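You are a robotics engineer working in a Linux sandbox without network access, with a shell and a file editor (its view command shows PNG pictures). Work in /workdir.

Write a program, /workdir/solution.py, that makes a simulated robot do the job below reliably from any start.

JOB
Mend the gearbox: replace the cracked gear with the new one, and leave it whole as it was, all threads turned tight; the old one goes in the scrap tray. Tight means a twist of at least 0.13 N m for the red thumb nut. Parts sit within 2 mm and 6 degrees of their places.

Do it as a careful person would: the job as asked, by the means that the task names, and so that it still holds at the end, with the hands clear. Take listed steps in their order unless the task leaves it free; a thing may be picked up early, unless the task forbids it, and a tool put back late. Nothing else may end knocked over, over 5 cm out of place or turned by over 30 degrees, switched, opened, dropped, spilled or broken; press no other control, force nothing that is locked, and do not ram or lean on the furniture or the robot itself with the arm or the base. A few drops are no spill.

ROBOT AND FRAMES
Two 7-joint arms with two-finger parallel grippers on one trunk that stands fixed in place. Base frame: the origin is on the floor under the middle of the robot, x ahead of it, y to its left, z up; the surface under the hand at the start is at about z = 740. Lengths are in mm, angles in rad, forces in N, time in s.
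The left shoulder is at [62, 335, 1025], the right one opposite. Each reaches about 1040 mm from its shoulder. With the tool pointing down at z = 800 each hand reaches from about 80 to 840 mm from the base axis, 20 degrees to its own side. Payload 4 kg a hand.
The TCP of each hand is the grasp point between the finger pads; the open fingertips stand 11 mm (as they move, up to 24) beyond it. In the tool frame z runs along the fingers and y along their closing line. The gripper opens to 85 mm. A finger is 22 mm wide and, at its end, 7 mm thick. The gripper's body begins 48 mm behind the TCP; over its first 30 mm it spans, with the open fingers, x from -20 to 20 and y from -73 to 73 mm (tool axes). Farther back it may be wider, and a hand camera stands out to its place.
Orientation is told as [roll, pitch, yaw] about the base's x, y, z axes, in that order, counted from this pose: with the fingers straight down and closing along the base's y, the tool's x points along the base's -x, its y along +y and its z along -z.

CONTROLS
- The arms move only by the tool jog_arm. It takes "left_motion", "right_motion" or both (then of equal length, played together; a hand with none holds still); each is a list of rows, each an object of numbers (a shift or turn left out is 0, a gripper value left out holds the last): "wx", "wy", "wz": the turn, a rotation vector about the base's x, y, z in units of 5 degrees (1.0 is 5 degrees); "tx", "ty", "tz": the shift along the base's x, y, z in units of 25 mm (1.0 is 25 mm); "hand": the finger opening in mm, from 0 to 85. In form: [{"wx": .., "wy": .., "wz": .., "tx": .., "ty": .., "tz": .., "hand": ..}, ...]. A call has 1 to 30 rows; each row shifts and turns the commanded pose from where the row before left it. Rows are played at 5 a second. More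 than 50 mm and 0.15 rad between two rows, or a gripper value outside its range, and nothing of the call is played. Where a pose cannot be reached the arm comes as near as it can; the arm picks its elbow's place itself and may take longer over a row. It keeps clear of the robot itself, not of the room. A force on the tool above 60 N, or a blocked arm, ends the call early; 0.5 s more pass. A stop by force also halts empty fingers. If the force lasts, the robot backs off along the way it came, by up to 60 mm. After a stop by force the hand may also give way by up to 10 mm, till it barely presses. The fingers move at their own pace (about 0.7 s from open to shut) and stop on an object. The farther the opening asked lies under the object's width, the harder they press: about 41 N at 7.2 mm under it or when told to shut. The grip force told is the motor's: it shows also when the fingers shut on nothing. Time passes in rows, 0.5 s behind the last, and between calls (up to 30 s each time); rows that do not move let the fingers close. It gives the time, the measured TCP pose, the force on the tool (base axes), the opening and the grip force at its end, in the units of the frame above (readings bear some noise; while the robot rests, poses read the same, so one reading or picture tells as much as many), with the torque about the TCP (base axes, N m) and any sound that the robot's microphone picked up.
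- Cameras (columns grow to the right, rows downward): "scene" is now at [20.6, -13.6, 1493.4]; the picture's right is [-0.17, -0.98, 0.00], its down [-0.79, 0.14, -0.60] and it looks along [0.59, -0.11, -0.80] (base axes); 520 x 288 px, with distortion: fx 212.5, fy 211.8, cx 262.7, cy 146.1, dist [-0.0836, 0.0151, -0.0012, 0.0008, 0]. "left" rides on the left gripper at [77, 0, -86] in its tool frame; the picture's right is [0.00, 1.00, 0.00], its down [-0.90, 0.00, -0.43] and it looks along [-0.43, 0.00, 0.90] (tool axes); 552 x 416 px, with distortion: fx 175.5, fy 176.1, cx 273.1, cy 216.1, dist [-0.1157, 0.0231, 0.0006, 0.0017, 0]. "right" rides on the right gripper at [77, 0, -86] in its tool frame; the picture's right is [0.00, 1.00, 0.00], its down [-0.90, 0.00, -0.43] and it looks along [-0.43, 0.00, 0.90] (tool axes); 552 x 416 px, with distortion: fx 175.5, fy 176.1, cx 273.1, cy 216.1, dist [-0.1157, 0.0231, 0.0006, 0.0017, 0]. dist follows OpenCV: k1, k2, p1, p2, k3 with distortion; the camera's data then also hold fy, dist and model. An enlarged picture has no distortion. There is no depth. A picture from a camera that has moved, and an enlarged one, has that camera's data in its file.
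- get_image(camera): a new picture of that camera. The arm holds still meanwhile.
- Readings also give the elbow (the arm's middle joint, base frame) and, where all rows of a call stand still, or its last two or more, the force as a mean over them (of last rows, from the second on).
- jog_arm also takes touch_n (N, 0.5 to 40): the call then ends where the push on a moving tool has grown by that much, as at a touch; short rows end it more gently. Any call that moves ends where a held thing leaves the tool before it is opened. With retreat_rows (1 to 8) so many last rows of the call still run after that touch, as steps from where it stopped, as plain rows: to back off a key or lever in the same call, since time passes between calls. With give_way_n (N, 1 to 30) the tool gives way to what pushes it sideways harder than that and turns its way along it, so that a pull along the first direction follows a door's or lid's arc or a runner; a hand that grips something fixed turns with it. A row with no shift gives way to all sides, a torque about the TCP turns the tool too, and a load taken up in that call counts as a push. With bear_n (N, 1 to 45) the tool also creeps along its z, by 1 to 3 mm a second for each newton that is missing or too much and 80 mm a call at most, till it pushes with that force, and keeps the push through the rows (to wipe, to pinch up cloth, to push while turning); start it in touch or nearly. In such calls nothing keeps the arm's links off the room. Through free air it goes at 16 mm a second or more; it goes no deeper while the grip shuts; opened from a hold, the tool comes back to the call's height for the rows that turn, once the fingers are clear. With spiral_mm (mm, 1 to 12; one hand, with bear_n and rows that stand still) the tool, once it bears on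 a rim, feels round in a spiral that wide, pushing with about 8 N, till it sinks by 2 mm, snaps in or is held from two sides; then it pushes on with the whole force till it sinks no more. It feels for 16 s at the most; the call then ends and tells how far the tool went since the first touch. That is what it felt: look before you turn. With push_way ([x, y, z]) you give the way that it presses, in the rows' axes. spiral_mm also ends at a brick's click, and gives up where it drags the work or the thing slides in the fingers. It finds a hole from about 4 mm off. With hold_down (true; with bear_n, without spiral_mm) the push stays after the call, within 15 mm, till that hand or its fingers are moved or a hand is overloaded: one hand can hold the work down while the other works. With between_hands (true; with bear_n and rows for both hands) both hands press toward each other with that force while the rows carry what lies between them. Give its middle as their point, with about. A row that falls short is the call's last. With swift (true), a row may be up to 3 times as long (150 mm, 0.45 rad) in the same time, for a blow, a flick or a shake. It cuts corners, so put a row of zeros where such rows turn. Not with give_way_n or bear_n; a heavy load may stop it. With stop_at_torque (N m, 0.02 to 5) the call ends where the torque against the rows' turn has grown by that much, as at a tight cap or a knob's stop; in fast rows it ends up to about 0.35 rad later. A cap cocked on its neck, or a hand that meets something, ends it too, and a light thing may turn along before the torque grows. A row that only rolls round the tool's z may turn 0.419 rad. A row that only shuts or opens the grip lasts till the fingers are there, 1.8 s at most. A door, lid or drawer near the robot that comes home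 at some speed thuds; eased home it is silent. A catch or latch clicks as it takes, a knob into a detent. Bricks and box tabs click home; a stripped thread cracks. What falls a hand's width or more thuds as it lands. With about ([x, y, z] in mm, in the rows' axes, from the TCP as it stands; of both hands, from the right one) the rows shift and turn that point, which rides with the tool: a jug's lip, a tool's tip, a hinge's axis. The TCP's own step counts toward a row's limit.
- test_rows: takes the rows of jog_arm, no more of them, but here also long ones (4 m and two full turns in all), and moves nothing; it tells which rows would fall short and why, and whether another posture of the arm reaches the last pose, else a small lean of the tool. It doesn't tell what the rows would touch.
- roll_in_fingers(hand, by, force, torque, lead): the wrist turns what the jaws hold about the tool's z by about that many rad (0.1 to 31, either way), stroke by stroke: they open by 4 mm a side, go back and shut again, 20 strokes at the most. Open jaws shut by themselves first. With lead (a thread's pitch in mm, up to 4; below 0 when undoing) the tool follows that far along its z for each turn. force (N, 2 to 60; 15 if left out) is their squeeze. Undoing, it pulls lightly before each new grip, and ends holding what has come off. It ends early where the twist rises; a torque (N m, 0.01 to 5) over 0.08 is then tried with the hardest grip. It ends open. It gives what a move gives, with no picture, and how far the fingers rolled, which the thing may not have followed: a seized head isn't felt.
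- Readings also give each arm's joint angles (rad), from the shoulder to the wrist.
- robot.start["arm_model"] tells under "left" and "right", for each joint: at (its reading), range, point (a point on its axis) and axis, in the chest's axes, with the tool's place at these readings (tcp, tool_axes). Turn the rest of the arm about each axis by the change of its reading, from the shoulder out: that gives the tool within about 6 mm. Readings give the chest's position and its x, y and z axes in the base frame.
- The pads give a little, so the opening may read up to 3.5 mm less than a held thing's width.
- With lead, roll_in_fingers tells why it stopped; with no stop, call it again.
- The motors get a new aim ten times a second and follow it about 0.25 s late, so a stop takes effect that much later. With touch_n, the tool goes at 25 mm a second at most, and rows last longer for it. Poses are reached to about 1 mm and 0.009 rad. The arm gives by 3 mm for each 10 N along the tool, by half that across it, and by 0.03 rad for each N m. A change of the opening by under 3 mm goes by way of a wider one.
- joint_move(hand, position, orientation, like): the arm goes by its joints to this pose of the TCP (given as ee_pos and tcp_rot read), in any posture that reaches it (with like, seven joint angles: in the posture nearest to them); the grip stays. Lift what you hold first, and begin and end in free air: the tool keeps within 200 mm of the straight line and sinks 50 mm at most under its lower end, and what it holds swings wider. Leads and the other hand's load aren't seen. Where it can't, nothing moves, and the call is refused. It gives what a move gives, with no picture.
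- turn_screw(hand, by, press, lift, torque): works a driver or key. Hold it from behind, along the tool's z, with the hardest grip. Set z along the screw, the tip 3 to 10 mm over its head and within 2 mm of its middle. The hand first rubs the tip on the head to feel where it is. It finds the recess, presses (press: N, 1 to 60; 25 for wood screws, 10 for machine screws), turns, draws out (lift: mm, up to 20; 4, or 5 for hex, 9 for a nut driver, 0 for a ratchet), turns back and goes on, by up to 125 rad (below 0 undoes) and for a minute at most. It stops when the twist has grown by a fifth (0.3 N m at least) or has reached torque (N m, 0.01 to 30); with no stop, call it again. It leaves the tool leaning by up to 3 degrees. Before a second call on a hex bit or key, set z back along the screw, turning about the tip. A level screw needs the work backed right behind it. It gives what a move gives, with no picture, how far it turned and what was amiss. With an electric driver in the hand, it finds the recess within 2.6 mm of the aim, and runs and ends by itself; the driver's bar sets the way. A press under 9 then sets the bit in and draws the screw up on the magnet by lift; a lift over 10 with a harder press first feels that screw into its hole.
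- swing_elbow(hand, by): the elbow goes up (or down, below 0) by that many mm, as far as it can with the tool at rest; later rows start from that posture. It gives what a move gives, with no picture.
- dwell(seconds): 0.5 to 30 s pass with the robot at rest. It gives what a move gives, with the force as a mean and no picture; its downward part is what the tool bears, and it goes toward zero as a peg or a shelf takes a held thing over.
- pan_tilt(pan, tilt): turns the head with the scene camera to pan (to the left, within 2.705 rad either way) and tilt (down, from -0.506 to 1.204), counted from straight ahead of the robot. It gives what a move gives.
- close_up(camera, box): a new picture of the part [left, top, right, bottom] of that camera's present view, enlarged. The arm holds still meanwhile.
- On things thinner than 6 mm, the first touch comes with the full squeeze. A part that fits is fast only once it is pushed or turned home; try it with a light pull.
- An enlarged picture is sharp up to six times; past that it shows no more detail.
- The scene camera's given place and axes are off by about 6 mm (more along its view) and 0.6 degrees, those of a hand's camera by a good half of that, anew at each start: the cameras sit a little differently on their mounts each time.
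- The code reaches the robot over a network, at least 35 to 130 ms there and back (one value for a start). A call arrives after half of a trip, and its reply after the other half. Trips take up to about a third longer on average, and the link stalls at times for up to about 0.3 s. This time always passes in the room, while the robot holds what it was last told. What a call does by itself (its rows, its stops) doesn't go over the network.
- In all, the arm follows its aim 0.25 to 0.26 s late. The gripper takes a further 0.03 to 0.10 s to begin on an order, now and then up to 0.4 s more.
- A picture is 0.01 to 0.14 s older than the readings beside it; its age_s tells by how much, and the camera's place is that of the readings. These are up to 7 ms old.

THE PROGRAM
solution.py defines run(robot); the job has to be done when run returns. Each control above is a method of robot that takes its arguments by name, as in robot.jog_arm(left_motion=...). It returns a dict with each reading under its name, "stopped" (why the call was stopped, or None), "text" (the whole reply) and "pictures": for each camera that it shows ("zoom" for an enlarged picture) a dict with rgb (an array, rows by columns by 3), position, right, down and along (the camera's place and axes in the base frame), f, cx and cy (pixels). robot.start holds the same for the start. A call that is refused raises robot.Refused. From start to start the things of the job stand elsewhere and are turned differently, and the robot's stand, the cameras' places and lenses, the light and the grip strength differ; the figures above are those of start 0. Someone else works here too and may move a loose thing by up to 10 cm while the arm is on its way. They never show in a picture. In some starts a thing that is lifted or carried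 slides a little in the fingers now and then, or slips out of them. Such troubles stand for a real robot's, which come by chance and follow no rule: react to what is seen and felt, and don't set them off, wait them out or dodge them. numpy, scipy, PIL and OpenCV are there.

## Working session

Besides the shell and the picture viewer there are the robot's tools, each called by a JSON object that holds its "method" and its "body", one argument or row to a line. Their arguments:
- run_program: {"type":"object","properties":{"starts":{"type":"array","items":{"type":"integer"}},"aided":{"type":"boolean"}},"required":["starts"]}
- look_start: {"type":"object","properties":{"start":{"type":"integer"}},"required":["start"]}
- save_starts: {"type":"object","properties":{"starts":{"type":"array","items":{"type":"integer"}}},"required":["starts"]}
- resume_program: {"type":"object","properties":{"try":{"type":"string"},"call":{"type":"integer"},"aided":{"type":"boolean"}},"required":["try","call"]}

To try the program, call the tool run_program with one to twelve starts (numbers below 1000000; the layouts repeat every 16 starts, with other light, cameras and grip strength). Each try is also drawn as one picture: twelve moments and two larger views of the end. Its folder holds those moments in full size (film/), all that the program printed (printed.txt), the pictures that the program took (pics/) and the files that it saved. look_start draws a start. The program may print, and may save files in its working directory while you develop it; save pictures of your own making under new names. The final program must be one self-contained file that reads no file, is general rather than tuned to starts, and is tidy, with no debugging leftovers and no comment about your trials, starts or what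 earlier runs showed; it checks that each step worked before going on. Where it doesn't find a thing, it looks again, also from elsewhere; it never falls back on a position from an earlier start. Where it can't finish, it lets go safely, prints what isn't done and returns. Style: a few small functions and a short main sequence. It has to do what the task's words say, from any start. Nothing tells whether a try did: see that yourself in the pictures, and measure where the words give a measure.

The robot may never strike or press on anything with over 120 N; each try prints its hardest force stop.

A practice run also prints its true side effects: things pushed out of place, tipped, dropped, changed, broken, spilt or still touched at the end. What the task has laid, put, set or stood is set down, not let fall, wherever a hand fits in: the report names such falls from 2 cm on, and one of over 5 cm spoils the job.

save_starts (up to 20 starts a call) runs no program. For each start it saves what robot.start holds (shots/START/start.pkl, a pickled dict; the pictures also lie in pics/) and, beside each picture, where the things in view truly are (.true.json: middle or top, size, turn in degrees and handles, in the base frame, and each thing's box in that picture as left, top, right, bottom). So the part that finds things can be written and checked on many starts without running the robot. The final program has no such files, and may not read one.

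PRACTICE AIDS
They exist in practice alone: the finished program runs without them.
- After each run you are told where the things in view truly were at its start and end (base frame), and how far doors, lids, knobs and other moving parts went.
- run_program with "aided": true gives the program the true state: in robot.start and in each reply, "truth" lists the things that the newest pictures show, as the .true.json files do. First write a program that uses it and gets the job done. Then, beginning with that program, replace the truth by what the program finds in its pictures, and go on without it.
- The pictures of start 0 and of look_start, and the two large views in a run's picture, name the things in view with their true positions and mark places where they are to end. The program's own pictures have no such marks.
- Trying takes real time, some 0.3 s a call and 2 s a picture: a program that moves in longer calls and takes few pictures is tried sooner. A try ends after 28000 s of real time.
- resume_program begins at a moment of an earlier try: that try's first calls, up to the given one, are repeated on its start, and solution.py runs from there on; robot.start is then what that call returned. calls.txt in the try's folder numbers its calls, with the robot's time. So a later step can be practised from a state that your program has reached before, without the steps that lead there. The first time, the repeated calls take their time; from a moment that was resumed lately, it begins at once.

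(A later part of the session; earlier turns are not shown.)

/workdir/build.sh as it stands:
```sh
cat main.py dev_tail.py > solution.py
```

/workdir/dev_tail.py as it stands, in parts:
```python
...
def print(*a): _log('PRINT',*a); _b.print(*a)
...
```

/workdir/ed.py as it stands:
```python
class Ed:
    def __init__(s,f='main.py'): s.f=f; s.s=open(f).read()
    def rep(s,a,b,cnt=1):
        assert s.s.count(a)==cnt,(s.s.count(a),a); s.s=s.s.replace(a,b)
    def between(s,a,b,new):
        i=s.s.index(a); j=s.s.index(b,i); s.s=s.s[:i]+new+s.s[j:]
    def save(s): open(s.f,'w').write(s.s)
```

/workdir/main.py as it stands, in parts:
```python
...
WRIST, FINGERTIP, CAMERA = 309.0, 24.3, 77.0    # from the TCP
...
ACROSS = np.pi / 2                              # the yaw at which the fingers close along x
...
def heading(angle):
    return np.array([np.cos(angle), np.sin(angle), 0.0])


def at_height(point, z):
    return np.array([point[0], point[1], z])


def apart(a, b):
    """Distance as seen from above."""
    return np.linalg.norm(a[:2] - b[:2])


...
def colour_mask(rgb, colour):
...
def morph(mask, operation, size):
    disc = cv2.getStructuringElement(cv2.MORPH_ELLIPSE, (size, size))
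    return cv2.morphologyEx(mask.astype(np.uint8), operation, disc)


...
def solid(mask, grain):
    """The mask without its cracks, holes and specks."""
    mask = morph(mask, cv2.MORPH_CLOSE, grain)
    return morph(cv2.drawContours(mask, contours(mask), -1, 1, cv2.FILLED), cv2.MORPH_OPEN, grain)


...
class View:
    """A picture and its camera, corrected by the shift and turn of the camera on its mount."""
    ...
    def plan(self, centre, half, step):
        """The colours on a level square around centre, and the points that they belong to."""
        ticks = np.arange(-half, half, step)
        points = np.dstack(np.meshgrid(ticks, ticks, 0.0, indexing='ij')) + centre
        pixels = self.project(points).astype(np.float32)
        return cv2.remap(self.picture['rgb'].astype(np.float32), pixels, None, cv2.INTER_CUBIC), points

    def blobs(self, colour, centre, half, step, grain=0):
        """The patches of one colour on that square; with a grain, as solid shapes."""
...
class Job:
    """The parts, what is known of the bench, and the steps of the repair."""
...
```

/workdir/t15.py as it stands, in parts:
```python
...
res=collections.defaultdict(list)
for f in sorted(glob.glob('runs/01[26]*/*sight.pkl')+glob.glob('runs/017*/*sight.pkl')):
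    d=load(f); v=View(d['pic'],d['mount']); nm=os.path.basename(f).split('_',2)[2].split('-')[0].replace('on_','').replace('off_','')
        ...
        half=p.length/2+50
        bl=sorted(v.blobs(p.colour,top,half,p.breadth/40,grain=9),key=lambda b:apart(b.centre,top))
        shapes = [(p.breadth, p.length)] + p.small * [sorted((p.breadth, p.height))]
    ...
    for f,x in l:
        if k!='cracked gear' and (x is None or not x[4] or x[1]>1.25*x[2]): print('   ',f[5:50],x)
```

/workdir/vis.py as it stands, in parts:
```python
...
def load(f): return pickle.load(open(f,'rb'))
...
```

```bash
cd /workdir && sed -i 's/\*sight\.pkl/*sight-look.pkl/g' t15.py && python3 t15.py
```

```text
scrap tray 90 min [  0.2 122.4 120.    2.4] max [  5.  129.  126.9   9. ] Counter({None: 66})
    012_start20/017_scrap_cracked-locate-g-close_ (np.float64(1.1), 133.1, 126.6, 13.1, False, None)
    012_start27/020_scrap_cracked-locate-g-close_ None
    012_start27/021_scrap_cracked-locate-g-close_ None
    012_start27/022_scrap_cracked-locate-g-close_ None
    012_start27/023_scrap_cracked-locate-g-close_ None
    012_start27/024_scrap_cracked-locate-g-close_ None
    012_start27/028_scrap_cracked-locate-g-close_ None
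    012_start27/029_scrap_cracked-locate-g-close_ None
    012_start27/030_scrap_cracked-locate-g-close_ None
    012_start27/031_scrap_cracked-locate-g-close_ None
    012_start27/036_scrap_cracked-grasp-locate-g- None
    012_start27/040_scrap_cracked-grasp-locate-g- None
    012_start27/041_scrap_cracked-grasp-locate-g- None
    012_start27/042_scrap_cracked-grasp-locate-g- None
    012_start27/047_scrap_cracked-grasp-locate-g- None
    012_start27/051_scrap_cracked-grasp-locate-g- None
    012_start27/056_scrap_cracked-grasp-locate-g- None
    012_start27/060_scrap_cracked-grasp-locate-g- None
    012_start27/061_scrap_cracked-grasp-locate-g- None
    012_start27/066_scrap_cracked-grasp-locate-g- None
    012_start27/067_scrap_cracked-grasp-locate-g- None
    012_start27/071_scrap_cracked-grasp-locate-g- None
    012_start27/076_scrap_cracked-grasp-locate-g- None
    012_start27/080_scrap_cracked-grasp-locate-g- None
    016_start37/015_scrap_cracked-locate-g-close_ (np.float64(5.5), 151.1, 123.3, 31.1, False, None)
    016_start37/016_scrap_cracked-locate-g-close_ (np.float64(2.0), 149.6, 123.8, 29.6, False, None)
    016_start39/015_scrap_cracked-locate-g-close_ (np.float64(3.4), 139.0, 122.9, 19.0, False, None)
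    016_start39/020_scrap_cracked-locate-g-close_ (np.float64(41.9), 143.1, 127.3, 23.1, False, None)
    016_start39/021_scrap_cracked-locate-g-close_ (np.float64(0.9), 131.9, 122.9, 11.9, False, None)
    016_start39/025_scrap_cracked-locate-g-close_ (np.float64(8.1), 131.9, 123.5, 11.9, False, None)
    016_start39/026_scrap_cracked-grasp-locate-g- None
    016_start39/028_scrap_cracked-locate-g-close_ (np.float64(1.8), 130.6, 123.7, 10.6, False, None)
    016_start39/032_scrap_cracked-locate-g-close_ (np.float64(0.9), 130.9, 122.7, 10.9, False, None)
    016_start39/037_scrap_cracked-locate-g-close_ (np.float64(0.3), 131.9, 122.7, 11.9, False, None)
    016_start39/043_scrap_cracked-locate-g-close_ (np.float64(2.1), 132.9, 122.7, 12.9, False, None)
    016_start39/044_scrap_cracked-locate-g-close_ (np.float64(1.2), 137.0, 123.0, 17.0, False, None)
    016_start39/049_scrap_cracked-g-close_in-sigh (np.float64(0.7), 132.3, 122.4, 12.3, False, None)
cracked gear 90 min [ 0.  53.6 50.9  0.1] max [ 7.7 56.4 55.3  4.1] Counter({True: 43, False: 23})
new gear 22 min [ 0.7 55.  52.2  0.5] max [ 4.5 56.4 54.5  2.8] Counter({False: 22})
green gear 15 min [ 0.5 53.6 50.9  2.8] max [ 4.2 56.4 52.2  4.1] Counter({None: 15})
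sleeve 250 min [ 0.2 12.   7.5  0. ] max [ 7.3 20.4 12.6  4.5] Counter({None: 180})
    016_start40/027_put_on_sleeve-grasp-locate-g- (np.float64(23.8), 22.5, 14.4, 3.5, True, None)
    016_start40/028_put_on_sleeve-grasp-locate-g- (np.float64(3.4), 13.8, 3.3, 8.7, False, None)
    016_start40/029_put_on_sleeve-grasp-locate-g- None
    016_start40/030_put_on_sleeve-grasp-locate-g- None
    016_start40/031_put_on_sleeve-grasp-locate-g- None
    016_start40/032_put_on_sleeve-grasp-locate-g- None
    016_start40/033_put_on_sleeve-grasp-locate-g- None
    016_start40/034_put_on_sleeve-grasp-locate-g- None
    016_start40/035_put_on_sleeve-grasp-locate-g- None
    016_start40/039_put_on_sleeve-grasp-locate-g- (np.float64(29.7), 21.9, 14.8, 2.9, True, None)
    016_start40/040_put_on_sleeve-grasp-locate-g- (np.float64(4.9), 12.9, 3.6, 8.4, False, None)
    016_start40/041_put_on_sleeve-grasp-locate-g- None
    016_start40/042_put_on_sleeve-grasp-locate-g- (np.float64(10.4), 12.6, 3.6, 8.4, False, None)
    016_start40/043_put_on_sleeve-grasp-locate-g- (np.float64(32.2), 26.2, 20.6, 8.6, True, None)
    016_start40/044_put_on_sleeve-grasp-locate-g- (np.float64(32.4), 26.3, 20.6, 8.6, True, None)
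    016_start40/045_put_on_sleeve-grasp-locate-g- (np.float64(32.1), 26.9, 21.3, 9.3, True, None)
    016_start40/046_put_on_sleeve-grasp-locate-g- None
    016_start40/047_put_on_sleeve-grasp-locate-g- None
    016_start40/048_put_on_sleeve-grasp-locate-g- None
    016_start40/049_put_on_sleeve-grasp-locate-g- None
    016_start40/050_put_on_sleeve-grasp-locate-g- None
    016_start40/055_put_on_sleeve-grasp-locate-g- (np.float64(30.1), 23.5, 15.8, 4.5, True, None)
    016_start40/056_put_on_sleeve-grasp-locate-g- (np.float64(28.8), 24.7, 18.1, 6.1, True, None)
    016_start40/057_put_on_sleeve-grasp-locate-g- (np.float64(28.5), 24.9, 18.1, 6.1, True, None)
    016_start40/058_put_on_sleeve-grasp-locate-g- (np.float64(28.5), 25.8, 18.6, 6.8, True, None)
    016_start40/059_put_on_sleeve-grasp-locate-g- (np.float64(2.1), 14.7, 3.6, 8.4, False, None)
    016_start40/060_put_on_sleeve-grasp-locate-g- (np.float64(48.0), 27.1, 16.3, 8.1, True, None)
    016_start40/061_put_on_sleeve-grasp-locate-g- None
    016_start40/062_put_on_sleeve-grasp-locate-g- (np.float64(43.3), 29.5, 28.0, 16.0, False, None)
    016_start40/066_put_on_sleeve-grasp-locate-g- (np.float64(29.8), 24.5, 17.3, 5.5, True, None)
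    016_start40/067_put_on_sleeve-grasp-locate-g- (np.float64(8.4), 13.2, 3.3, 8.7, False, None)
    016_start40/068_put_on_sleeve-grasp-locate-g- (np.float64(11.1), 14.1, 3.6, 8.4, False, None)
    016_start40/069_put_on_sleeve-grasp-locate-g- (np.float64(31.3), 25.0, 19.4, 7.4, True, None)
    016_start40/070_put_on_sleeve-grasp-locate-g- (np.float64(31.4), 25.6, 19.4, 7.4, True, None)
    016_start40/071_put_on_sleeve-grasp-locate-g- (np.float64(31.6), 25.8, 19.9, 7.9, True, None)
    016_start40/072_put_on_sleeve-grasp-locate-g- None
    016_start40/073_put_on_sleeve-grasp-locate-g- None
    016_start40/074_put_on_sleeve-grasp-locate-g- None
    016_start40/075_put_on_sleeve-grasp-locate-g- (np.float64(13.2), 20.4, 10.2, 1.8, True, None)
    016_start40/076_put_on_sleeve-grasp-locate-g- (np.float64(0.4), 20.4, 10.5, 1.5, True, None)
    016_start40/077_put_on_sleeve-grasp-locate-g- None
    016_start40/078_put_on_sleeve-grasp-locate-g- None
    016_start40/083_put_on_sleeve-grasp-locate-g- (np.float64(30.5), 15.0, 3.6, 8.4, True, None)
    016_start40/084_put_on_sleeve-grasp-locate-g- (np.float64(3.3), 14.4, 3.9, 8.1, False, None)
    016_start40/085_put_on_sleeve-grasp-locate-g- (np.float64(6.4), 14.1, 3.6, 8.4, False, None)
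    016_start40/086_put_on_sleeve-grasp-locate-g- (np.float64(34.2), 17.1, 3.9, 8.1, True, None)
    016_start40/087_put_on_sleeve-grasp-locate-g- (np.float64(35.4), 15.6, 3.9, 8.1, True, None)
    016_start40/088_put_on_sleeve-grasp-locate-g- (np.float64(36.3), 16.8, 4.1, 7.9, True, None)
    016_start40/089_put_on_sleeve-grasp-locate-g- (np.float64(36.8), 25.7, 20.3, 8.3, True, None)
    016_start40/090_put_on_sleeve-grasp-locate-g- None
    016_start40/091_put_on_sleeve-grasp-locate-g- None
    016_start40/095_put_on_sleeve-grasp-locate-g- (np.float64(31.0), 24.2, 19.1, 7.1, True, None)
    016_start40/096_put_on_sleeve-grasp-locate-g- (np.float64(5.7), 12.9, 3.3, 8.7, False, None)
    016_start40/097_put_on_sleeve-grasp-locate-g- (np.float64(11.6), 13.2, 3.6, 8.4, False, None)
    016_start40/098_put_on_sleeve-grasp-locate-g- (np.float64(32.0), 17.4, 3.9, 8.1, True, None)
    016_start40/099_put_on_sleeve-grasp-locate-g- (np.float64(33.3), 15.6, 3.9, 8.1, True, None)
    016_start40/100_put_on_sleeve-grasp-locate-g- None
    016_start40/102_put_on_sleeve-grasp-locate-g- None
    016_start40/103_put_on_sleeve-grasp-locate-g- None
    016_start40/104_put_on_sleeve-grasp-locate-g- (np.float64(55.8), 8.1, 5.7, 6.3, True, None)
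    016_start40/105_put_on_sleeve-grasp-locate-g- (np.float64(34.5), 20.4, 9.9, 2.1, True, None)
    016_start40/110_put_on_sleeve-grasp-locate-g- None
    016_start40/111_put_on_sleeve-grasp-locate-g- (np.float64(35.3), 17.1, 3.9, 8.1, True, None)
    016_start40/112_put_on_sleeve-grasp-locate-g- (np.float64(8.1), 15.0, 3.9, 8.1, False, None)
    016_start40/113_put_on_sleeve-grasp-locate-g- (np.float64(5.8), 14.1, 3.6, 8.4, False, None)
    016_start40/114_put_on_sleeve-grasp-locate-g- (np.float64(31.4), 17.4, 4.2, 7.8, True, None)
    016_start40/115_put_on_sleeve-grasp-locate-g- (np.float64(45.7), 26.2, 19.2, 7.2, True, None)
    016_start40/116_put_on_sleeve-grasp-locate-g- (np.float64(32.8), 18.0, 4.5, 7.5, True, None)
    016_start40/117_put_on_sleeve-grasp-locate-g- None
    016_start40/118_put_on_sleeve-grasp-locate-g- None
    016_start40/122_put_on_sleeve-grasp-locate-g- (np.float64(32.2), 14.7, 3.6, 8.4, True, None)
    016_start40/123_put_on_sleeve-grasp-locate-g- (np.float64(33.2), 14.7, 3.6, 8.4, True, None)
    016_start40/124_put_on_sleeve-grasp-locate-g- (np.float64(6.6), 14.1, 3.5, 8.5, False, None)
    016_start40/125_put_on_sleeve-grasp-locate-g- (np.float64(23.7), 18.0, 4.2, 7.8, True, None)
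    016_start40/126_put_on_sleeve-grasp-locate-g- (np.float64(50.3), 26.7, 12.6, 7.7, True, None)
    016_start40/127_put_on_sleeve-grasp-locate-g- (np.float64(27.0), 18.3, 4.2, 7.8, True, None)
    016_start40/128_put_on_sleeve-grasp-locate-g- (np.float64(50.2), 27.3, 12.9, 8.3, True, None)
    016_start40/129_put_on_sleeve-grasp-locate-g- None
    016_start40/130_put_on_sleeve-grasp-locate-g- None
    016_start40/131_put_on_sleeve-grasp-locate-g- None
    016_start40/132_put_on_sleeve-grasp-locate-g- None
    016_start40/133_put_on_sleeve-grasp-locate-g- None
    016_start40/138_put_on_sleeve-grasp-locate-g- None
    016_start40/139_put_on_sleeve-grasp-locate-g- (np.float64(52.8), 9.0, 3.3, 8.7, True, None)
    016_start40/140_put_on_sleeve-grasp-locate-g- (np.float64(6.2), 14.4, 3.6, 8.4, False, None)
    016_start40/141_put_on_sleeve-grasp-locate-g- (np.float64(5.3), 13.8, 3.6, 8.4, False, None)
    016_start40/142_put_on_sleeve-grasp-locate-g- (np.float64(23.3), 17.1, 3.9, 8.1, True, None)
    016_start40/143_put_on_sleeve-grasp-locate-g- (np.float64(24.3), 14.7, 3.6, 8.4, True, None)
    016_start40/144_put_on_sleeve-grasp-locate-g- (np.float64(24.7), 17.4, 3.9, 8.1, True, None)
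    016_start40/145_put_on_sleeve-grasp-locate-g- None
    016_start40/146_put_on_sleeve-grasp-locate-g- (np.float64(57.2), 25.2, 5.1, 6.9, True, None)
    016_start40/147_put_on_sleeve-grasp-locate-g- (np.float64(27.0), 13.8, 3.7, 8.3, True, None)
    016_start40/148_put_on_sleeve-grasp-locate-g- (np.float64(56.8), 25.8, 5.7, 6.8, True, None)
    016_start40/149_put_on_sleeve-grasp-locate-g- (np.float64(29.4), 19.2, 4.5, 7.5, True, None)
    016_start40/153_put_on_sleeve-grasp-locate-g- (np.float64(27.8), 15.9, 3.6, 8.4, True, None)
    016_start40/154_put_on_sleeve-grasp-locate-g- (np.float64(27.5), 15.3, 3.9, 8.1, True, None)
    016_start40/155_put_on_sleeve-grasp-locate-g- (np.float64(6.6), 15.0, 3.9, 8.1, False, None)
    016_start40/156_put_on_sleeve-grasp-locate-g- (np.float64(20.0), 18.0, 4.5, 7.5, True, None)
    016_start40/157_put_on_sleeve-grasp-locate-g- (np.float64(52.5), 26.7, 8.1, 7.7, True, None)
    016_start40/158_put_on_sleeve-grasp-locate-g- (np.float64(22.8), 19.2, 4.5, 7.5, True, None)
    016_start40/159_put_on_sleeve-grasp-locate-g- None
    016_start40/160_put_on_sleeve-grasp-locate-g- None
    016_start40/161_put_on_sleeve-grasp-locate-g- None
    016_start40/162_put_on_sleeve-grasp-locate-g- None
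    016_start40/163_put_on_sleeve-grasp-locate-g- (np.float64(34.0), 19.5, 4.8, 7.2, True, None)
    016_start40/164_put_on_sleeve-grasp-locate-g- None
    016_start43/024_put_on_sleeve-grasp-locate-g- (np.float64(4.0), 66.7, 61.5, 49.5, False, None)
    016_start43/025_put_on_sleeve-grasp-locate-g- (np.float64(2.1), 13.2, 8.7, 3.3, False, None)
    016_start43/026_put_on_sleeve-grasp-locate-g- (np.float64(2.6), 32.9, 31.3, 19.3, False, None)
    016_start43/027_put_on_sleeve-grasp-locate-g- (np.float64(34.0), 34.0, 31.3, 19.3, False, None)
    016_start43/031_put_on_sleeve-grasp-locate-g- (np.float64(23.8), 11.7, 6.0, 6.0, True, None)
    016_start43/032_put_on_sleeve-grasp-locate-g- None
    016_start43/033_put_on_sleeve-grasp-locate-g- (np.float64(49.6), 12.3, 6.0, 6.0, True, None)
    016_start43/034_put_on_sleeve-grasp-locate-g- (np.float64(35.2), 49.2, 18.5, 30.2, False, None)
    016_start43/035_put_on_sleeve-grasp-locate-g- (np.float64(56.4), 13.2, 3.9, 8.1, True, None)
    016_start43/036_put_on_sleeve-grasp-locate-g- (np.float64(33.4), 54.0, 20.1, 35.0, False, None)
    016_start43/037_put_on_sleeve-grasp-locate-g- (np.float64(42.0), 9.3, 3.3, 8.7, True, None)
    016_start43/038_put_on_sleeve-grasp-locate-g- (np.float64(3.4), 8.7, 4.8, 7.2, False, None)
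    016_start43/039_put_on_sleeve-grasp-locate-g- (np.float64(4.9), 23.1, 5.4, 6.6, False, None)
    016_start43/043_put_on_sleeve-grasp-locate-g- None
    016_start43/044_put_on_sleeve-grasp-locate-g- None
    016_start43/045_put_on_sleeve-grasp-locate-g- (np.float64(32.6), 10.3, 4.9, 7.1, True, None)
    016_start43/046_put_on_sleeve-grasp-locate-g- None
    016_start43/047_put_on_sleeve-grasp-locate-g- None
    016_start43/048_put_on_sleeve-grasp-locate-g- (np.float64(5.3), 67.9, 66.7, 54.7, False, None)
    016_start43/049_put_on_sleeve-grasp-locate-g- (np.float64(1.4), 12.7, 8.6, 3.4, False, None)
    016_start43/050_put_on_sleeve-grasp-locate-g- (np.float64(2.8), 33.1, 31.6, 19.6, False, None)
    016_start43/051_put_on_sleeve-grasp-locate-g- (np.float64(34.8), 34.3, 31.0, 19.0, False, None)
    016_start43/055_put_on_sleeve-grasp-locate-g- None
    016_start43/056_put_on_sleeve-grasp-locate-g- None
    016_start43/057_put_on_sleeve-grasp-locate-g- None
    016_start43/058_put_on_sleeve-grasp-locate-g- None
    016_start43/059_put_on_sleeve-grasp-locate-g- None
    016_start43/060_put_on_sleeve-grasp-locate-g- (np.float64(25.4), 8.1, 5.4, 6.6, True, None)
    016_start43/061_put_on_sleeve-grasp-locate-g- (np.float64(6.5), 22.5, 5.3, 6.7, False, None)
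    016_start43/062_put_on_sleeve-grasp-locate-g- (np.float64(43.0), 84.2, 22.9, 65.2, False, None)
    016_start43/063_put_on_sleeve-grasp-locate-g- None
    016_start43/064_put_on_sleeve-grasp-locate-g- None
    016_start43/065_put_on_sleeve-grasp-locate-g- None
    016_start43/066_put_on_sleeve-grasp-locate-g- None
    016_start43/070_put_on_sleeve-grasp-locate-g- (np.float64(12.5), 7.8, 5.7, 6.3, False, None)
    016_start43/071_put_on_sleeve-grasp-locate-g- (np.float64(2.1), 19.2, 7.4, 4.6, False, None)
    016_start43/072_put_on_sleeve-grasp-locate-g- None
    016_start43/073_put_on_sleeve-grasp-locate-g- None
    016_start43/074_put_on_sleeve-grasp-locate-g- None
    016_start43/075_put_on_sleeve-grasp-locate-g- None
    016_start43/076_put_on_sleeve-grasp-locate-g- (np.float64(6.7), 66.7, 61.5, 49.5, False, None)
    016_start43/077_put_on_sleeve-grasp-locate-g- (np.float64(0.8), 12.9, 8.7, 3.3, False, None)
    016_start43/078_put_on_sleeve-grasp-locate-g- (np.float64(4.0), 31.9, 31.6, 19.6, False, None)
    016_start43/079_put_on_sleeve-grasp-locate-g- (np.float64(33.4), 33.7, 30.7, 18.7, False, None)
    016_start43/083_put_on_sleeve-grasp-locate-g- None
    016_start43/084_put_on_sleeve-grasp-locate-g- (np.float64(36.0), 9.6, 3.6, 8.4, True, None)
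    016_start43/085_put_on_sleeve-grasp-locate-g- (np.float64(12.5), 19.7, 18.5, 6.5, False, None)
    016_start43/086_put_on_sleeve-grasp-locate-g- (np.float64(12.0), 7.8, 5.7, 6.3, False, None)
    016_start43/087_put_on_sleeve-grasp-locate-g- (np.float64(10.4), 8.1, 5.7, 6.3, False, None)
    016_start43/088_put_on_sleeve-grasp-locate-g- None
    016_start43/089_put_on_sleeve-grasp-locate-g- None
    016_start43/090_put_on_sleeve-grasp-locate-g- None
    016_start43/094_put_on_sleeve-grasp-locate-g- (np.float64(15.1), 7.8, 5.7, 6.3, True, None)
    016_start43/095_put_on_sleeve-grasp-locate-g- (np.float64(6.4), 37.1, 6.7, 18.1, False, None)
    016_start43/096_put_on_sleeve-grasp-locate-g- None
    016_start43/097_put_on_sleeve-grasp-locate-g- None
    016_start43/098_put_on_sleeve-grasp-locate-g- None
    016_start43/099_put_on_sleeve-grasp-locate-g- None
    016_start43/100_put_on_sleeve-grasp-locate-g- (np.float64(5.0), 66.7, 61.5, 49.5, False, None)
    016_start43/101_put_on_sleeve-grasp-locate-g- (np.float64(2.3), 13.2, 8.7, 3.3, False, None)
    016_start43/102_put_on_sleeve-grasp-locate-g- (np.float64(4.9), 32.0, 31.2, 19.2, False, None)
    016_start43/103_put_on_sleeve-grasp-locate-g- (np.float64(34.3), 33.6, 30.9, 18.9, False, None)
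    016_start43/107_put_on_sleeve-grasp-locate-g- (np.float64(18.7), 18.3, 6.3, 5.7, True, None)
    016_start43/108_put_on_sleeve-grasp-locate-g- (np.float64(7.2), 28.6, 7.4, 9.6, False, None)
    016_start43/110_put_on_sleeve-grasp-locate-g- (np.float64(2.8), 22.5, 18.6, 6.6, False, None)
    016_start43/111_put_on_sleeve-grasp-locate-g- (np.float64(53.0), 11.4, 6.6, 5.4, True, None)
    016_start43/112_put_on_sleeve-grasp-locate-g- (np.float64(40.7), 38.2, 18.3, 19.2, False, None)
    016_start43/113_put_on_sleeve-grasp-locate-g- (np.float64(45.5), 27.5, 18.4, 8.5, True, None)
    016_start43/114_put_on_sleeve-grasp-locate-g- (np.float64(41.0), 35.7, 17.4, 16.7, False, None)
    016_start43/115_put_on_sleeve-grasp-locate-g- (np.float64(57.1), 17.6, 10.1, 1.9, True, None)
    016_start43/116_put_on_sleeve-grasp-locate-g- (np.float64(56.2), 32.9, 16.3, 13.9, True, None)
    016_start43/118_put_on_sleeve-grasp-locate-g- (np.float64(55.3), 40.6, 21.1, 21.6, False, None)
    016_start43/119_put_on_sleeve-grasp-locate-g- (np.float64(48.1), 35.1, 8.6, 16.1, False, None)
    016_start43/120_put_on_sleeve-grasp-locate-g- (np.float64(31.2), 57.9, 19.5, 38.9, False, None)
    016_start43/121_put_on_sleeve-grasp-locate-g- (np.float64(52.4), 12.9, 4.4, 7.6, True, None)
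    016_start43/125_put_on_sleeve-grasp-locate-g- (np.float64(16.3), 23.7, 17.6, 5.6, True, None)
    016_start43/126_put_on_sleeve-grasp-locate-g- (np.float64(1.1), 19.8, 6.6, 5.4, False, None)
    016_start43/127_put_on_sleeve-grasp-locate-g- None
    016_start43/128_put_on_sleeve-grasp-locate-g- None
    016_start43/129_put_on_sleeve-grasp-locate-g- None
    016_start43/130_put_on_sleeve-grasp-locate-g- None
    016_start43/131_put_on_sleeve-grasp-locate-g- (np.float64(6.8), 67.0, 62.9, 50.9, False, None)
    016_start43/132_put_on_sleeve-grasp-locate-g- (np.float64(1.1), 12.9, 8.6, 3.4, False, None)
    016_start43/133_put_on_sleeve-grasp-locate-g- (np.float64(4.8), 31.4, 31.2, 19.2, False, None)
    016_start43/134_put_on_sleeve-grasp-locate-g- (np.float64(33.8), 34.3, 30.4, 18.4, False, None)
    016_start43/138_put_on_sleeve-grasp-locate-g- (np.float64(18.6), 18.9, 6.3, 5.7, True, None)
    016_start43/139_put_on_sleeve-grasp-locate-g- (np.float64(2.7), 21.8, 8.4, 3.6, False, None)
    016_start43/140_put_on_sleeve-grasp-locate-g- (np.float64(5.2), 20.7, 4.8, 7.2, False, None)
    016_start43/141_put_on_sleeve-grasp-locate-g- (np.float64(12.6), 15.8, 6.4, 5.6, True, None)
    016_start43/142_put_on_sleeve-grasp-locate-g- (np.float64(65.0), 26.1, 13.2, 7.1, True, None)
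    016_start43/143_put_on_sleeve-grasp-locate-g- (np.float64(25.4), 9.6, 6.0, 6.0, True, None)
    016_start43/144_put_on_sleeve-grasp-locate-g- (np.float64(7.6), 21.3, 5.4, 6.6, False, None)
    016_start43/145_put_on_sleeve-grasp-locate-g- (np.float64(8.2), 19.5, 5.4, 6.6, False, None)
    016_start43/146_put_on_sleeve-grasp-locate-g- (np.float64(8.0), 9.3, 4.2, 7.8, False, None)
    016_start43/147_put_on_sleeve-grasp-locate-g- (np.float64(9.2), 13.3, 4.7, 7.3, False, None)
    016_start43/148_put_on_sleeve-grasp-locate-g- (np.float64(13.2), 20.1, 5.7, 6.3, False, None)
    016_start43/149_put_on_sleeve-grasp-locate-g- (np.float64(24.2), 44.7, 5.3, 25.7, False, None)
    016_start43/150_put_on_sleeve-grasp-locate-g- (np.float64(45.8), 26.7, 18.3, 7.7, True, None)
    016_start43/151_put_on_sleeve-grasp-locate-g- (np.float64(40.5), 37.2, 17.7, 18.2, False, None)
    016_start43/152_put_on_sleeve-grasp-locate-g- (np.float64(43.7), 30.6, 17.1, 11.6, True, None)
    016_start43/153_put_on_sleeve-grasp-locate-g- (np.float64(41.4), 38.3, 19.7, 19.3, False, None)
    016_start43/157_put_on_sleeve-grasp-locate-g- (np.float64(7.3), 20.4, 7.5, 4.5, True, None)
    016_start43/158_put_on_sleeve-grasp-locate-g- (np.float64(1.5), 23.7, 7.8, 4.7, False, None)
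    016_start43/159_put_on_sleeve-grasp-locate-g- (np.float64(2.2), 20.7, 7.7, 4.3, False, None)
    016_start43/160_put_on_sleeve-grasp-locate-g- (np.float64(1.2), 19.2, 4.5, 7.5, False, None)
    016_start43/161_put_on_sleeve-grasp-locate-g- None
    016_start43/162_put_on_sleeve-grasp-locate-g- (np.float64(46.7), 10.5, 5.0, 7.0, True, None)
    016_start43/163_put_on_sleeve-grasp-locate-g- (np.float64(39.4), 40.5, 18.9, 21.5, False, None)
    016_start43/164_put_on_sleeve-grasp-locate-g- (np.float64(3.6), 35.4, 7.8, 16.4, False, None)
    016_start43/165_put_on_sleeve-grasp-locate-g- (np.float64(3.0), 22.2, 7.5, 4.5, False, None)
    016_start43/166_put_on_sleeve-grasp-locate-g- (np.float64(4.4), 19.2, 6.0, 6.0, False, None)
    016_start43/167_put_on_sleeve-grasp-locate-g- (np.float64(4.8), 33.6, 7.2, 14.6, False, None)
    016_start43/168_put_on_sleeve-grasp-locate-g- (np.float64(23.0), 9.3, 6.3, 5.7, True, None)
    016_start43/169_put_on_sleeve-grasp-locate-g- (np.float64(8.3), 10.1, 4.9, 7.1, False, None)
    016_start43/170_put_on_sleeve-grasp-locate-g- (np.float64(12.0), 20.1, 6.0, 6.0, False, None)
    016_start43/171_put_on_sleeve-grasp-locate-g- (np.float64(16.3), 11.1, 6.3, 5.7, True, None)
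thumb nut 54 min [ 0.4 19.9 19.5  0. ] max [ 5.2 20.5 20.1  0.5] Counter({None: 32})
    016_start40/168_put_on_thumb-grasp-locate-g-c (np.float64(53.5), 88.5, 47.0, 68.5, False, None)
    016_start40/172_put_on_thumb-grasp-locate-g-c None
    016_start40/173_put_on_thumb-grasp-locate-g-c None
    016_start40/174_put_on_thumb-grasp-locate-g-c None
    016_start40/175_put_on_thumb-grasp-locate-g-c None
    016_start40/176_put_on_thumb-grasp-locate-g-c None
    016_start40/177_put_on_thumb-grasp-locate-g-c None
    016_start40/181_put_on_thumb-grasp-locate-g-c None
    016_start40/182_put_on_thumb-grasp-locate-g-c None
    016_start40/183_put_on_thumb-grasp-locate-g-c None
    016_start40/184_put_on_thumb-grasp-locate-g-c None
    016_start40/185_put_on_thumb-grasp-locate-g-c None
    016_start40/186_put_on_thumb-grasp-locate-g-c None
    016_start40/190_put_on_thumb-grasp-locate-g-c None
    016_start40/191_put_on_thumb-grasp-locate-g-c None
    016_start40/192_put_on_thumb-grasp-locate-g-c (np.float64(60.3), 12.5, 4.5, 7.5, True, None)
    016_start40/193_put_on_thumb-grasp-locate-g-c (np.float64(59.9), 13.0, 5.0, 7.0, True, None)
    016_start40/194_put_on_thumb-grasp-locate-g-c (np.float64(59.0), 13.0, 6.0, 7.0, True, None)
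    016_start40/195_put_on_thumb-grasp-locate-g-c (np.float64(59.0), 12.5, 6.0, 7.5, True, None)
    016_start40/199_put_on_thumb-grasp-locate-g-c None
    016_start40/200_put_on_thumb-grasp-locate-g-c None
    016_start40/201_put_on_thumb-grasp-locate-g-c None
    016_start40/202_put_on_thumb-grasp-locate-g-c None
    016_start40/203_put_on_thumb-grasp-locate-g-c None
    016_start40/204_put_on_thumb-grasp-locate-g-c None
    016_start40/208_put_on_thumb-grasp-locate-g-c None
    016_start40/209_put_on_thumb-grasp-locate-g-c None
```

```bash
cd /workdir && cat > t16.py <<'E'
import glob,os
from main import *
from vis import load
from t13 import R
from PIL import Image
j=Job(R); p=j.tray; ims=[]
for g in ('016_start37/015','016_start39/015','016_start39/021','012_start20/017','016_start39/049'):
    f=glob.glob('runs/'+g+'*')[0]; d=load(f); v=View(d['pic'],d['mount'])
    top=at_height(np.array(d['r']['right_ee_pos'])-CAMERA*heading(ACROSS),d['origin'][2]+p.rim)
    rgb,pts=v.plan(top,110,0.7); m=colour_mask(rgb,'red')
    rgb3,_=v.plan(top,110,3); s=solid(colour_mask(rgb3,'red'),9)
    s=cv2.resize(s,m.shape[::-1],interpolation=cv2.INTER_NEAREST)
    ims.append(np.vstack([np.clip(rgb,0,255).astype(np.uint8),np.dstack([m*255,s*255,s*0]).astype(np.uint8)]))
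Image.fromarray(np.hstack(ims)).save('m1.png')
E
python3 t16.py
```

```text
(no output)
```

View /workdir/m1.png

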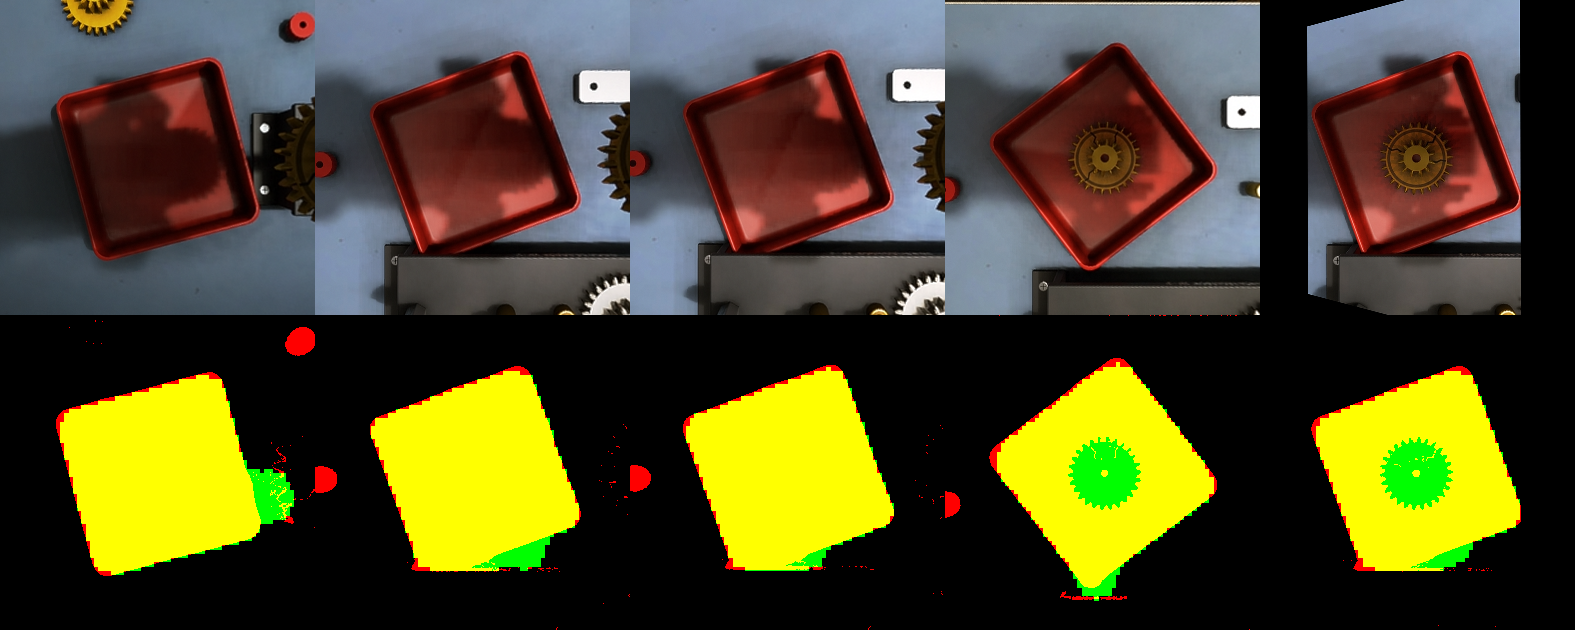

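```bash
cd /workdir && python3 - <<'E'
from ed import Ed
e=Ed()
e.rep("""        mask = colour_mask(rgb, colour)
        mask = solid(mask, grain) if grain else morph(mask, cv2.MORPH_OPEN, 3)
""","""        mask = morph(colour_mask(rgb, colour), cv2.MORPH_OPEN, 3)
        mask = solid(mask, grain) if grain else mask
""")
e.rep("part.breadth / 40, grain=9","0.3 if part.small else 0.6, grain=9")
e.save()
E
sed -i 's|p.breadth/40|0.3 if p.small else 0.6|' t15.py
python3 - <<'E'
s=open('/workdir/t15.py').read()
s=s.replace("        if k!='cracked gear' and (x is None or not x[4] or x[1]>1.25*x[2]): print('   ',f[5:50],x)","        if k!='cracked gear' and not any(a in f for a in('start40','start43','start27')) and x is not None and (not x[4] or x[1]>1.25*x[2]): print('   ',f[5:50],x)")
s+='''
for f in ('runs/017_start34/002_lost.pkl','runs/017_start39/017_lost.pkl',*glob.glob('runs/016_start40/07[56]*'),*glob.glob('runs/016_start43/02[45]*')):
    d=load(f); v=View(d['pic'],d['mount']); p=j.sleeve
    top=at_height(np.array(d['r']['right_ee_pos'])-CAMERA*heading(ACROSS),d['origin'][2]+p.rim)
    print(f[:30],[(round(apart(b.centre,top),1),round(b.length,1),round(b.breadth,1)) for b in sorted(v.blobs('yellow',top,56,0.3,grain=9),key=lambda b:apart(b.centre,top))[:2]])
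'''
open('/workdir/t15.py','w').write(s)
E
python3 t15.py
```

```text
scrap tray 90 min [  0.2 120.4 120.3   0.4] max [  7.8 129.5 125.5   9.5] Counter({None: 83})
cracked gear 90 min [ 0.2 53.  52.5  0.7] max [ 7.7 55.7 54.3  2.5] Counter({True: 43, False: 21})
new gear 22 min [ 0.8 53.4 52.2  0.5] max [ 4.6 55.8 54.5  2.8] Counter({False: 22})
green gear 15 min [ 0.3 52.2 51.   2.1] max [ 4.  53.4 52.9  4. ] Counter({None: 15})
sleeve 250 min [ 0.2 12.  10.5  0. ] max [ 4.7 20.4 12.6  1.5] Counter({None: 179})
thumb nut 54 min [ 0.4 19.8 19.8  0. ] max [ 5.2 20.2 20.2  0.2] Counter({None: 32})
runs/017_start34/002_lost.pkl [(np.float64(11.7), 20.4, 12.9)]
runs/017_start39/017_lost.pkl []
runs/016_start40/076_put_on_sl [(np.float64(0.4), 20.4, 10.5), (np.float64(34.9), 11.4, 4.5)]
runs/016_start40/075_put_on_sl [(np.float64(13.2), 20.1, 10.2), (np.float64(46.4), 37.8, 19.8)]
runs/016_start43/025_put_on_sl [(np.float64(2.1), 13.2, 8.7), (np.float64(44.3), 60.6, 39.9)]
runs/016_start43/024_put_on_sl [(np.float64(3.8), 66.4, 61.2), (np.float64(48.3), 10.5, 4.8)]
```

```bash
cd /workdir && python3 - <<'E'
from ed import Ed
e=Ed()
e.rep("misfit < 2 + 0.06 * part.length","misfit < 2 + 0.08 * part.length")
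e.save()
E
grep -h "roll" runs/016_start32/log.txt | head -4 | cut -c1-600; sh build.sh; python3 -c "import solution"; rm -f log.txt; cat ctx.sh an.py el.py
```

```text
347 put_on:thumb>screw_on 749.6 [583.7, -162.6, 857.0] [0.002, 0.002, 1.067] F [0.1, -0.33, 0.11] Mz 0.0 w 28.0 0.0 j7 -2.238 el [322, -213, 1332] ['fingers rolled: 2.007', 'strokes: 3']
350 put_on:thumb>screw_on 767.7 [583.1, -162.0, 856.3] [0.0, -0.002, 0.529] F [-0.01, 0.14, -0.02] Mz -0.02 w 29.2 0.1 j7 -2.941 el [334, -254, 1334] ['fingers rolled: 1.257', 'strokes: 3', 'stopped: the twist at the wrist rose to the torque asked for']
353 put_on:thumb>screw_on 782.2 [583.6, -161.1, 857.3] [-0.004, 0.004, 2.0] F [0.02, -0.21, 0.11] Mz 0.05 w 28.4 0.0 j7 -1.916 el [381, -368, 1297] ['fingers rolled: 0.0', 'strokes: 2', 'stopped: the twist at the wrist rose to the torque asked for']
406 put_on:thumb>screw_on 931.6 [584.7, 42.5, 858.0] [0.005, -0.005, 1.059] F [0.06, 0.15, 0.03] Mz 0.02 w 27.8 0.0 j7 -2.717 el [351, -143, 1267] ['fingers rolled: 2.007', 'strokes: 2']
# usage: ctx.sh run before after [max]
grep -m ${4:-1} -B$2 -A$3 "^PRINT" runs/$1/log.txt | sed -e 's/np.float64//g' -e 's/ j7 .* el \[[^]]*\]//' -e 's/, / /g' -e "s/the commanded pose.*//" -e "s/lies on the row.*//" | cut -c1-210
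import re,sys,glob,ast
import numpy as np
def parse(run):
    out=[]
    for l in open(run+'/log.txt'):
        m=re.match(r"(\d+) (\S+) ([\d.]+) (\[.*?\]) (\[.*?\]) F (\[.*?\]) Mz (\S+) w (\S+) (\S+) j7 (\S+) el (\[.*?\]) ?(.*)",l)
        if m: out.append(dict(n=int(m[1]),st=m[2],t=float(m[3]),p=np.array(eval(m[4])),r=eval(m[5]),F=eval(m[6]),Mz=float(m[7]),w=float(m[8]),f=float(m[9]),j7=float(m[10]),el=eval(m[11]),x=m[12]))
        elif l.startswith('PRINT'): out.append(dict(st='PRINT',x=l[6:].strip()))
    return out
if __name__=='__main__':
  for run in sorted(glob.glob('runs/'+sys.argv[1]+'*')):
    L=parse(run); s=run.split('start')[1]; line=[]
    # width changes while carrying
    for a,b in zip(L,L[1:]):
        if 'w' in a and 'w' in b and a['f']>20 and a['w']>5 and not any(k in b['st'] for k in('unscrew','screw_on','grip','slide_on')) and abs(a['w']-b['w'])>.15:
            line.append('%d %s %.1f>%.1f'%(b['n'],b['st'].split('>')[0]+'/'+b['st'].split('>')[-2 if '>' in b['st'] else 0],a['w'],b['w']))
    print(s,'W',line)
    seq={}
    for a in L:
        if 'slide_on' in a['st'] and 'settle' not in a['st']:
            seq.setdefault(a['st'].split('>')[0][7:],[]).append(('S' if 'first touch' in a['x'] else 'R' if 'lower' not in a['st'] else '')+'%.1f'%(a['p'][2]))
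    print('   ',{k:' '.join(v) for k,v in seq.items()})
    print('    nut touch',[a['p'][2].item() for a in L if 'start_thread>lower' in a['st']],'tugF',[a['F'][2] for a in L if a['st'].endswith('start_thread>tug') and a['p'][2]>862],'rolls',' '.join(re.search(r'rolled: ([\d.-]+)',a['x'])[1][:4]+('*' if 'rose to the torque' in a['x'] else '') for a in L if 'rolled' in a['x']))
import re,sys,glob,numpy as np
from scipy.spatial.transform import Rotation as R
S=np.array([62,-335,1025.])
def rows(r):
    for l in open(r+'/log.txt'):
        m=re.match(r'(\d+) (\S*) ([\d.]+) (\[.*?\]) (\[.*?\]) F .* j7 (\S+) el (\[.*?\])',l)
        if m:
            p=np.array(eval(m[4])); rot=R.from_euler('xyz',eval(m[5])); e=np.array(eval(m[7])); w=p+309*rot.apply([0,0,1])
            a=(w-S)/np.linalg.norm(w-S); up=np.array([0,0,1])-a[2]*a; up/=np.linalg.norm(up); side=np.cross(a,up)
            yield int(m[1]),m[2],p,rot.as_euler('ZYX')[0]%(2*np.pi),e,np.arctan2((e-S)@side,(e-S)@up),'leant' in l
if __name__=='__main__':
  for r in sys.argv[1:]:
    y0=float(re.search(r'# find_gearbox \(\[[^,]*, ([^,]*)',open(r+'/log.txt').read())[1])
    ph=[];last=None
    for n,st,p,yaw,e,sw,le in rows(r):
        k=st.split('>')[0]
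        if k!=last: ph.append([k,[],[]]); last=k
        ph[-1][1].append((e[1]-y0,e[0]))
        if abs(yaw-1.57)<.05: ph[-1][2].append(sw)
    print(r[5:],' '.join('%s %d/%s'%(k.split(':')[-1][:3],min(a)[0],'%.2f'%b[-1] if b else '') for k,a,b in ph))
```

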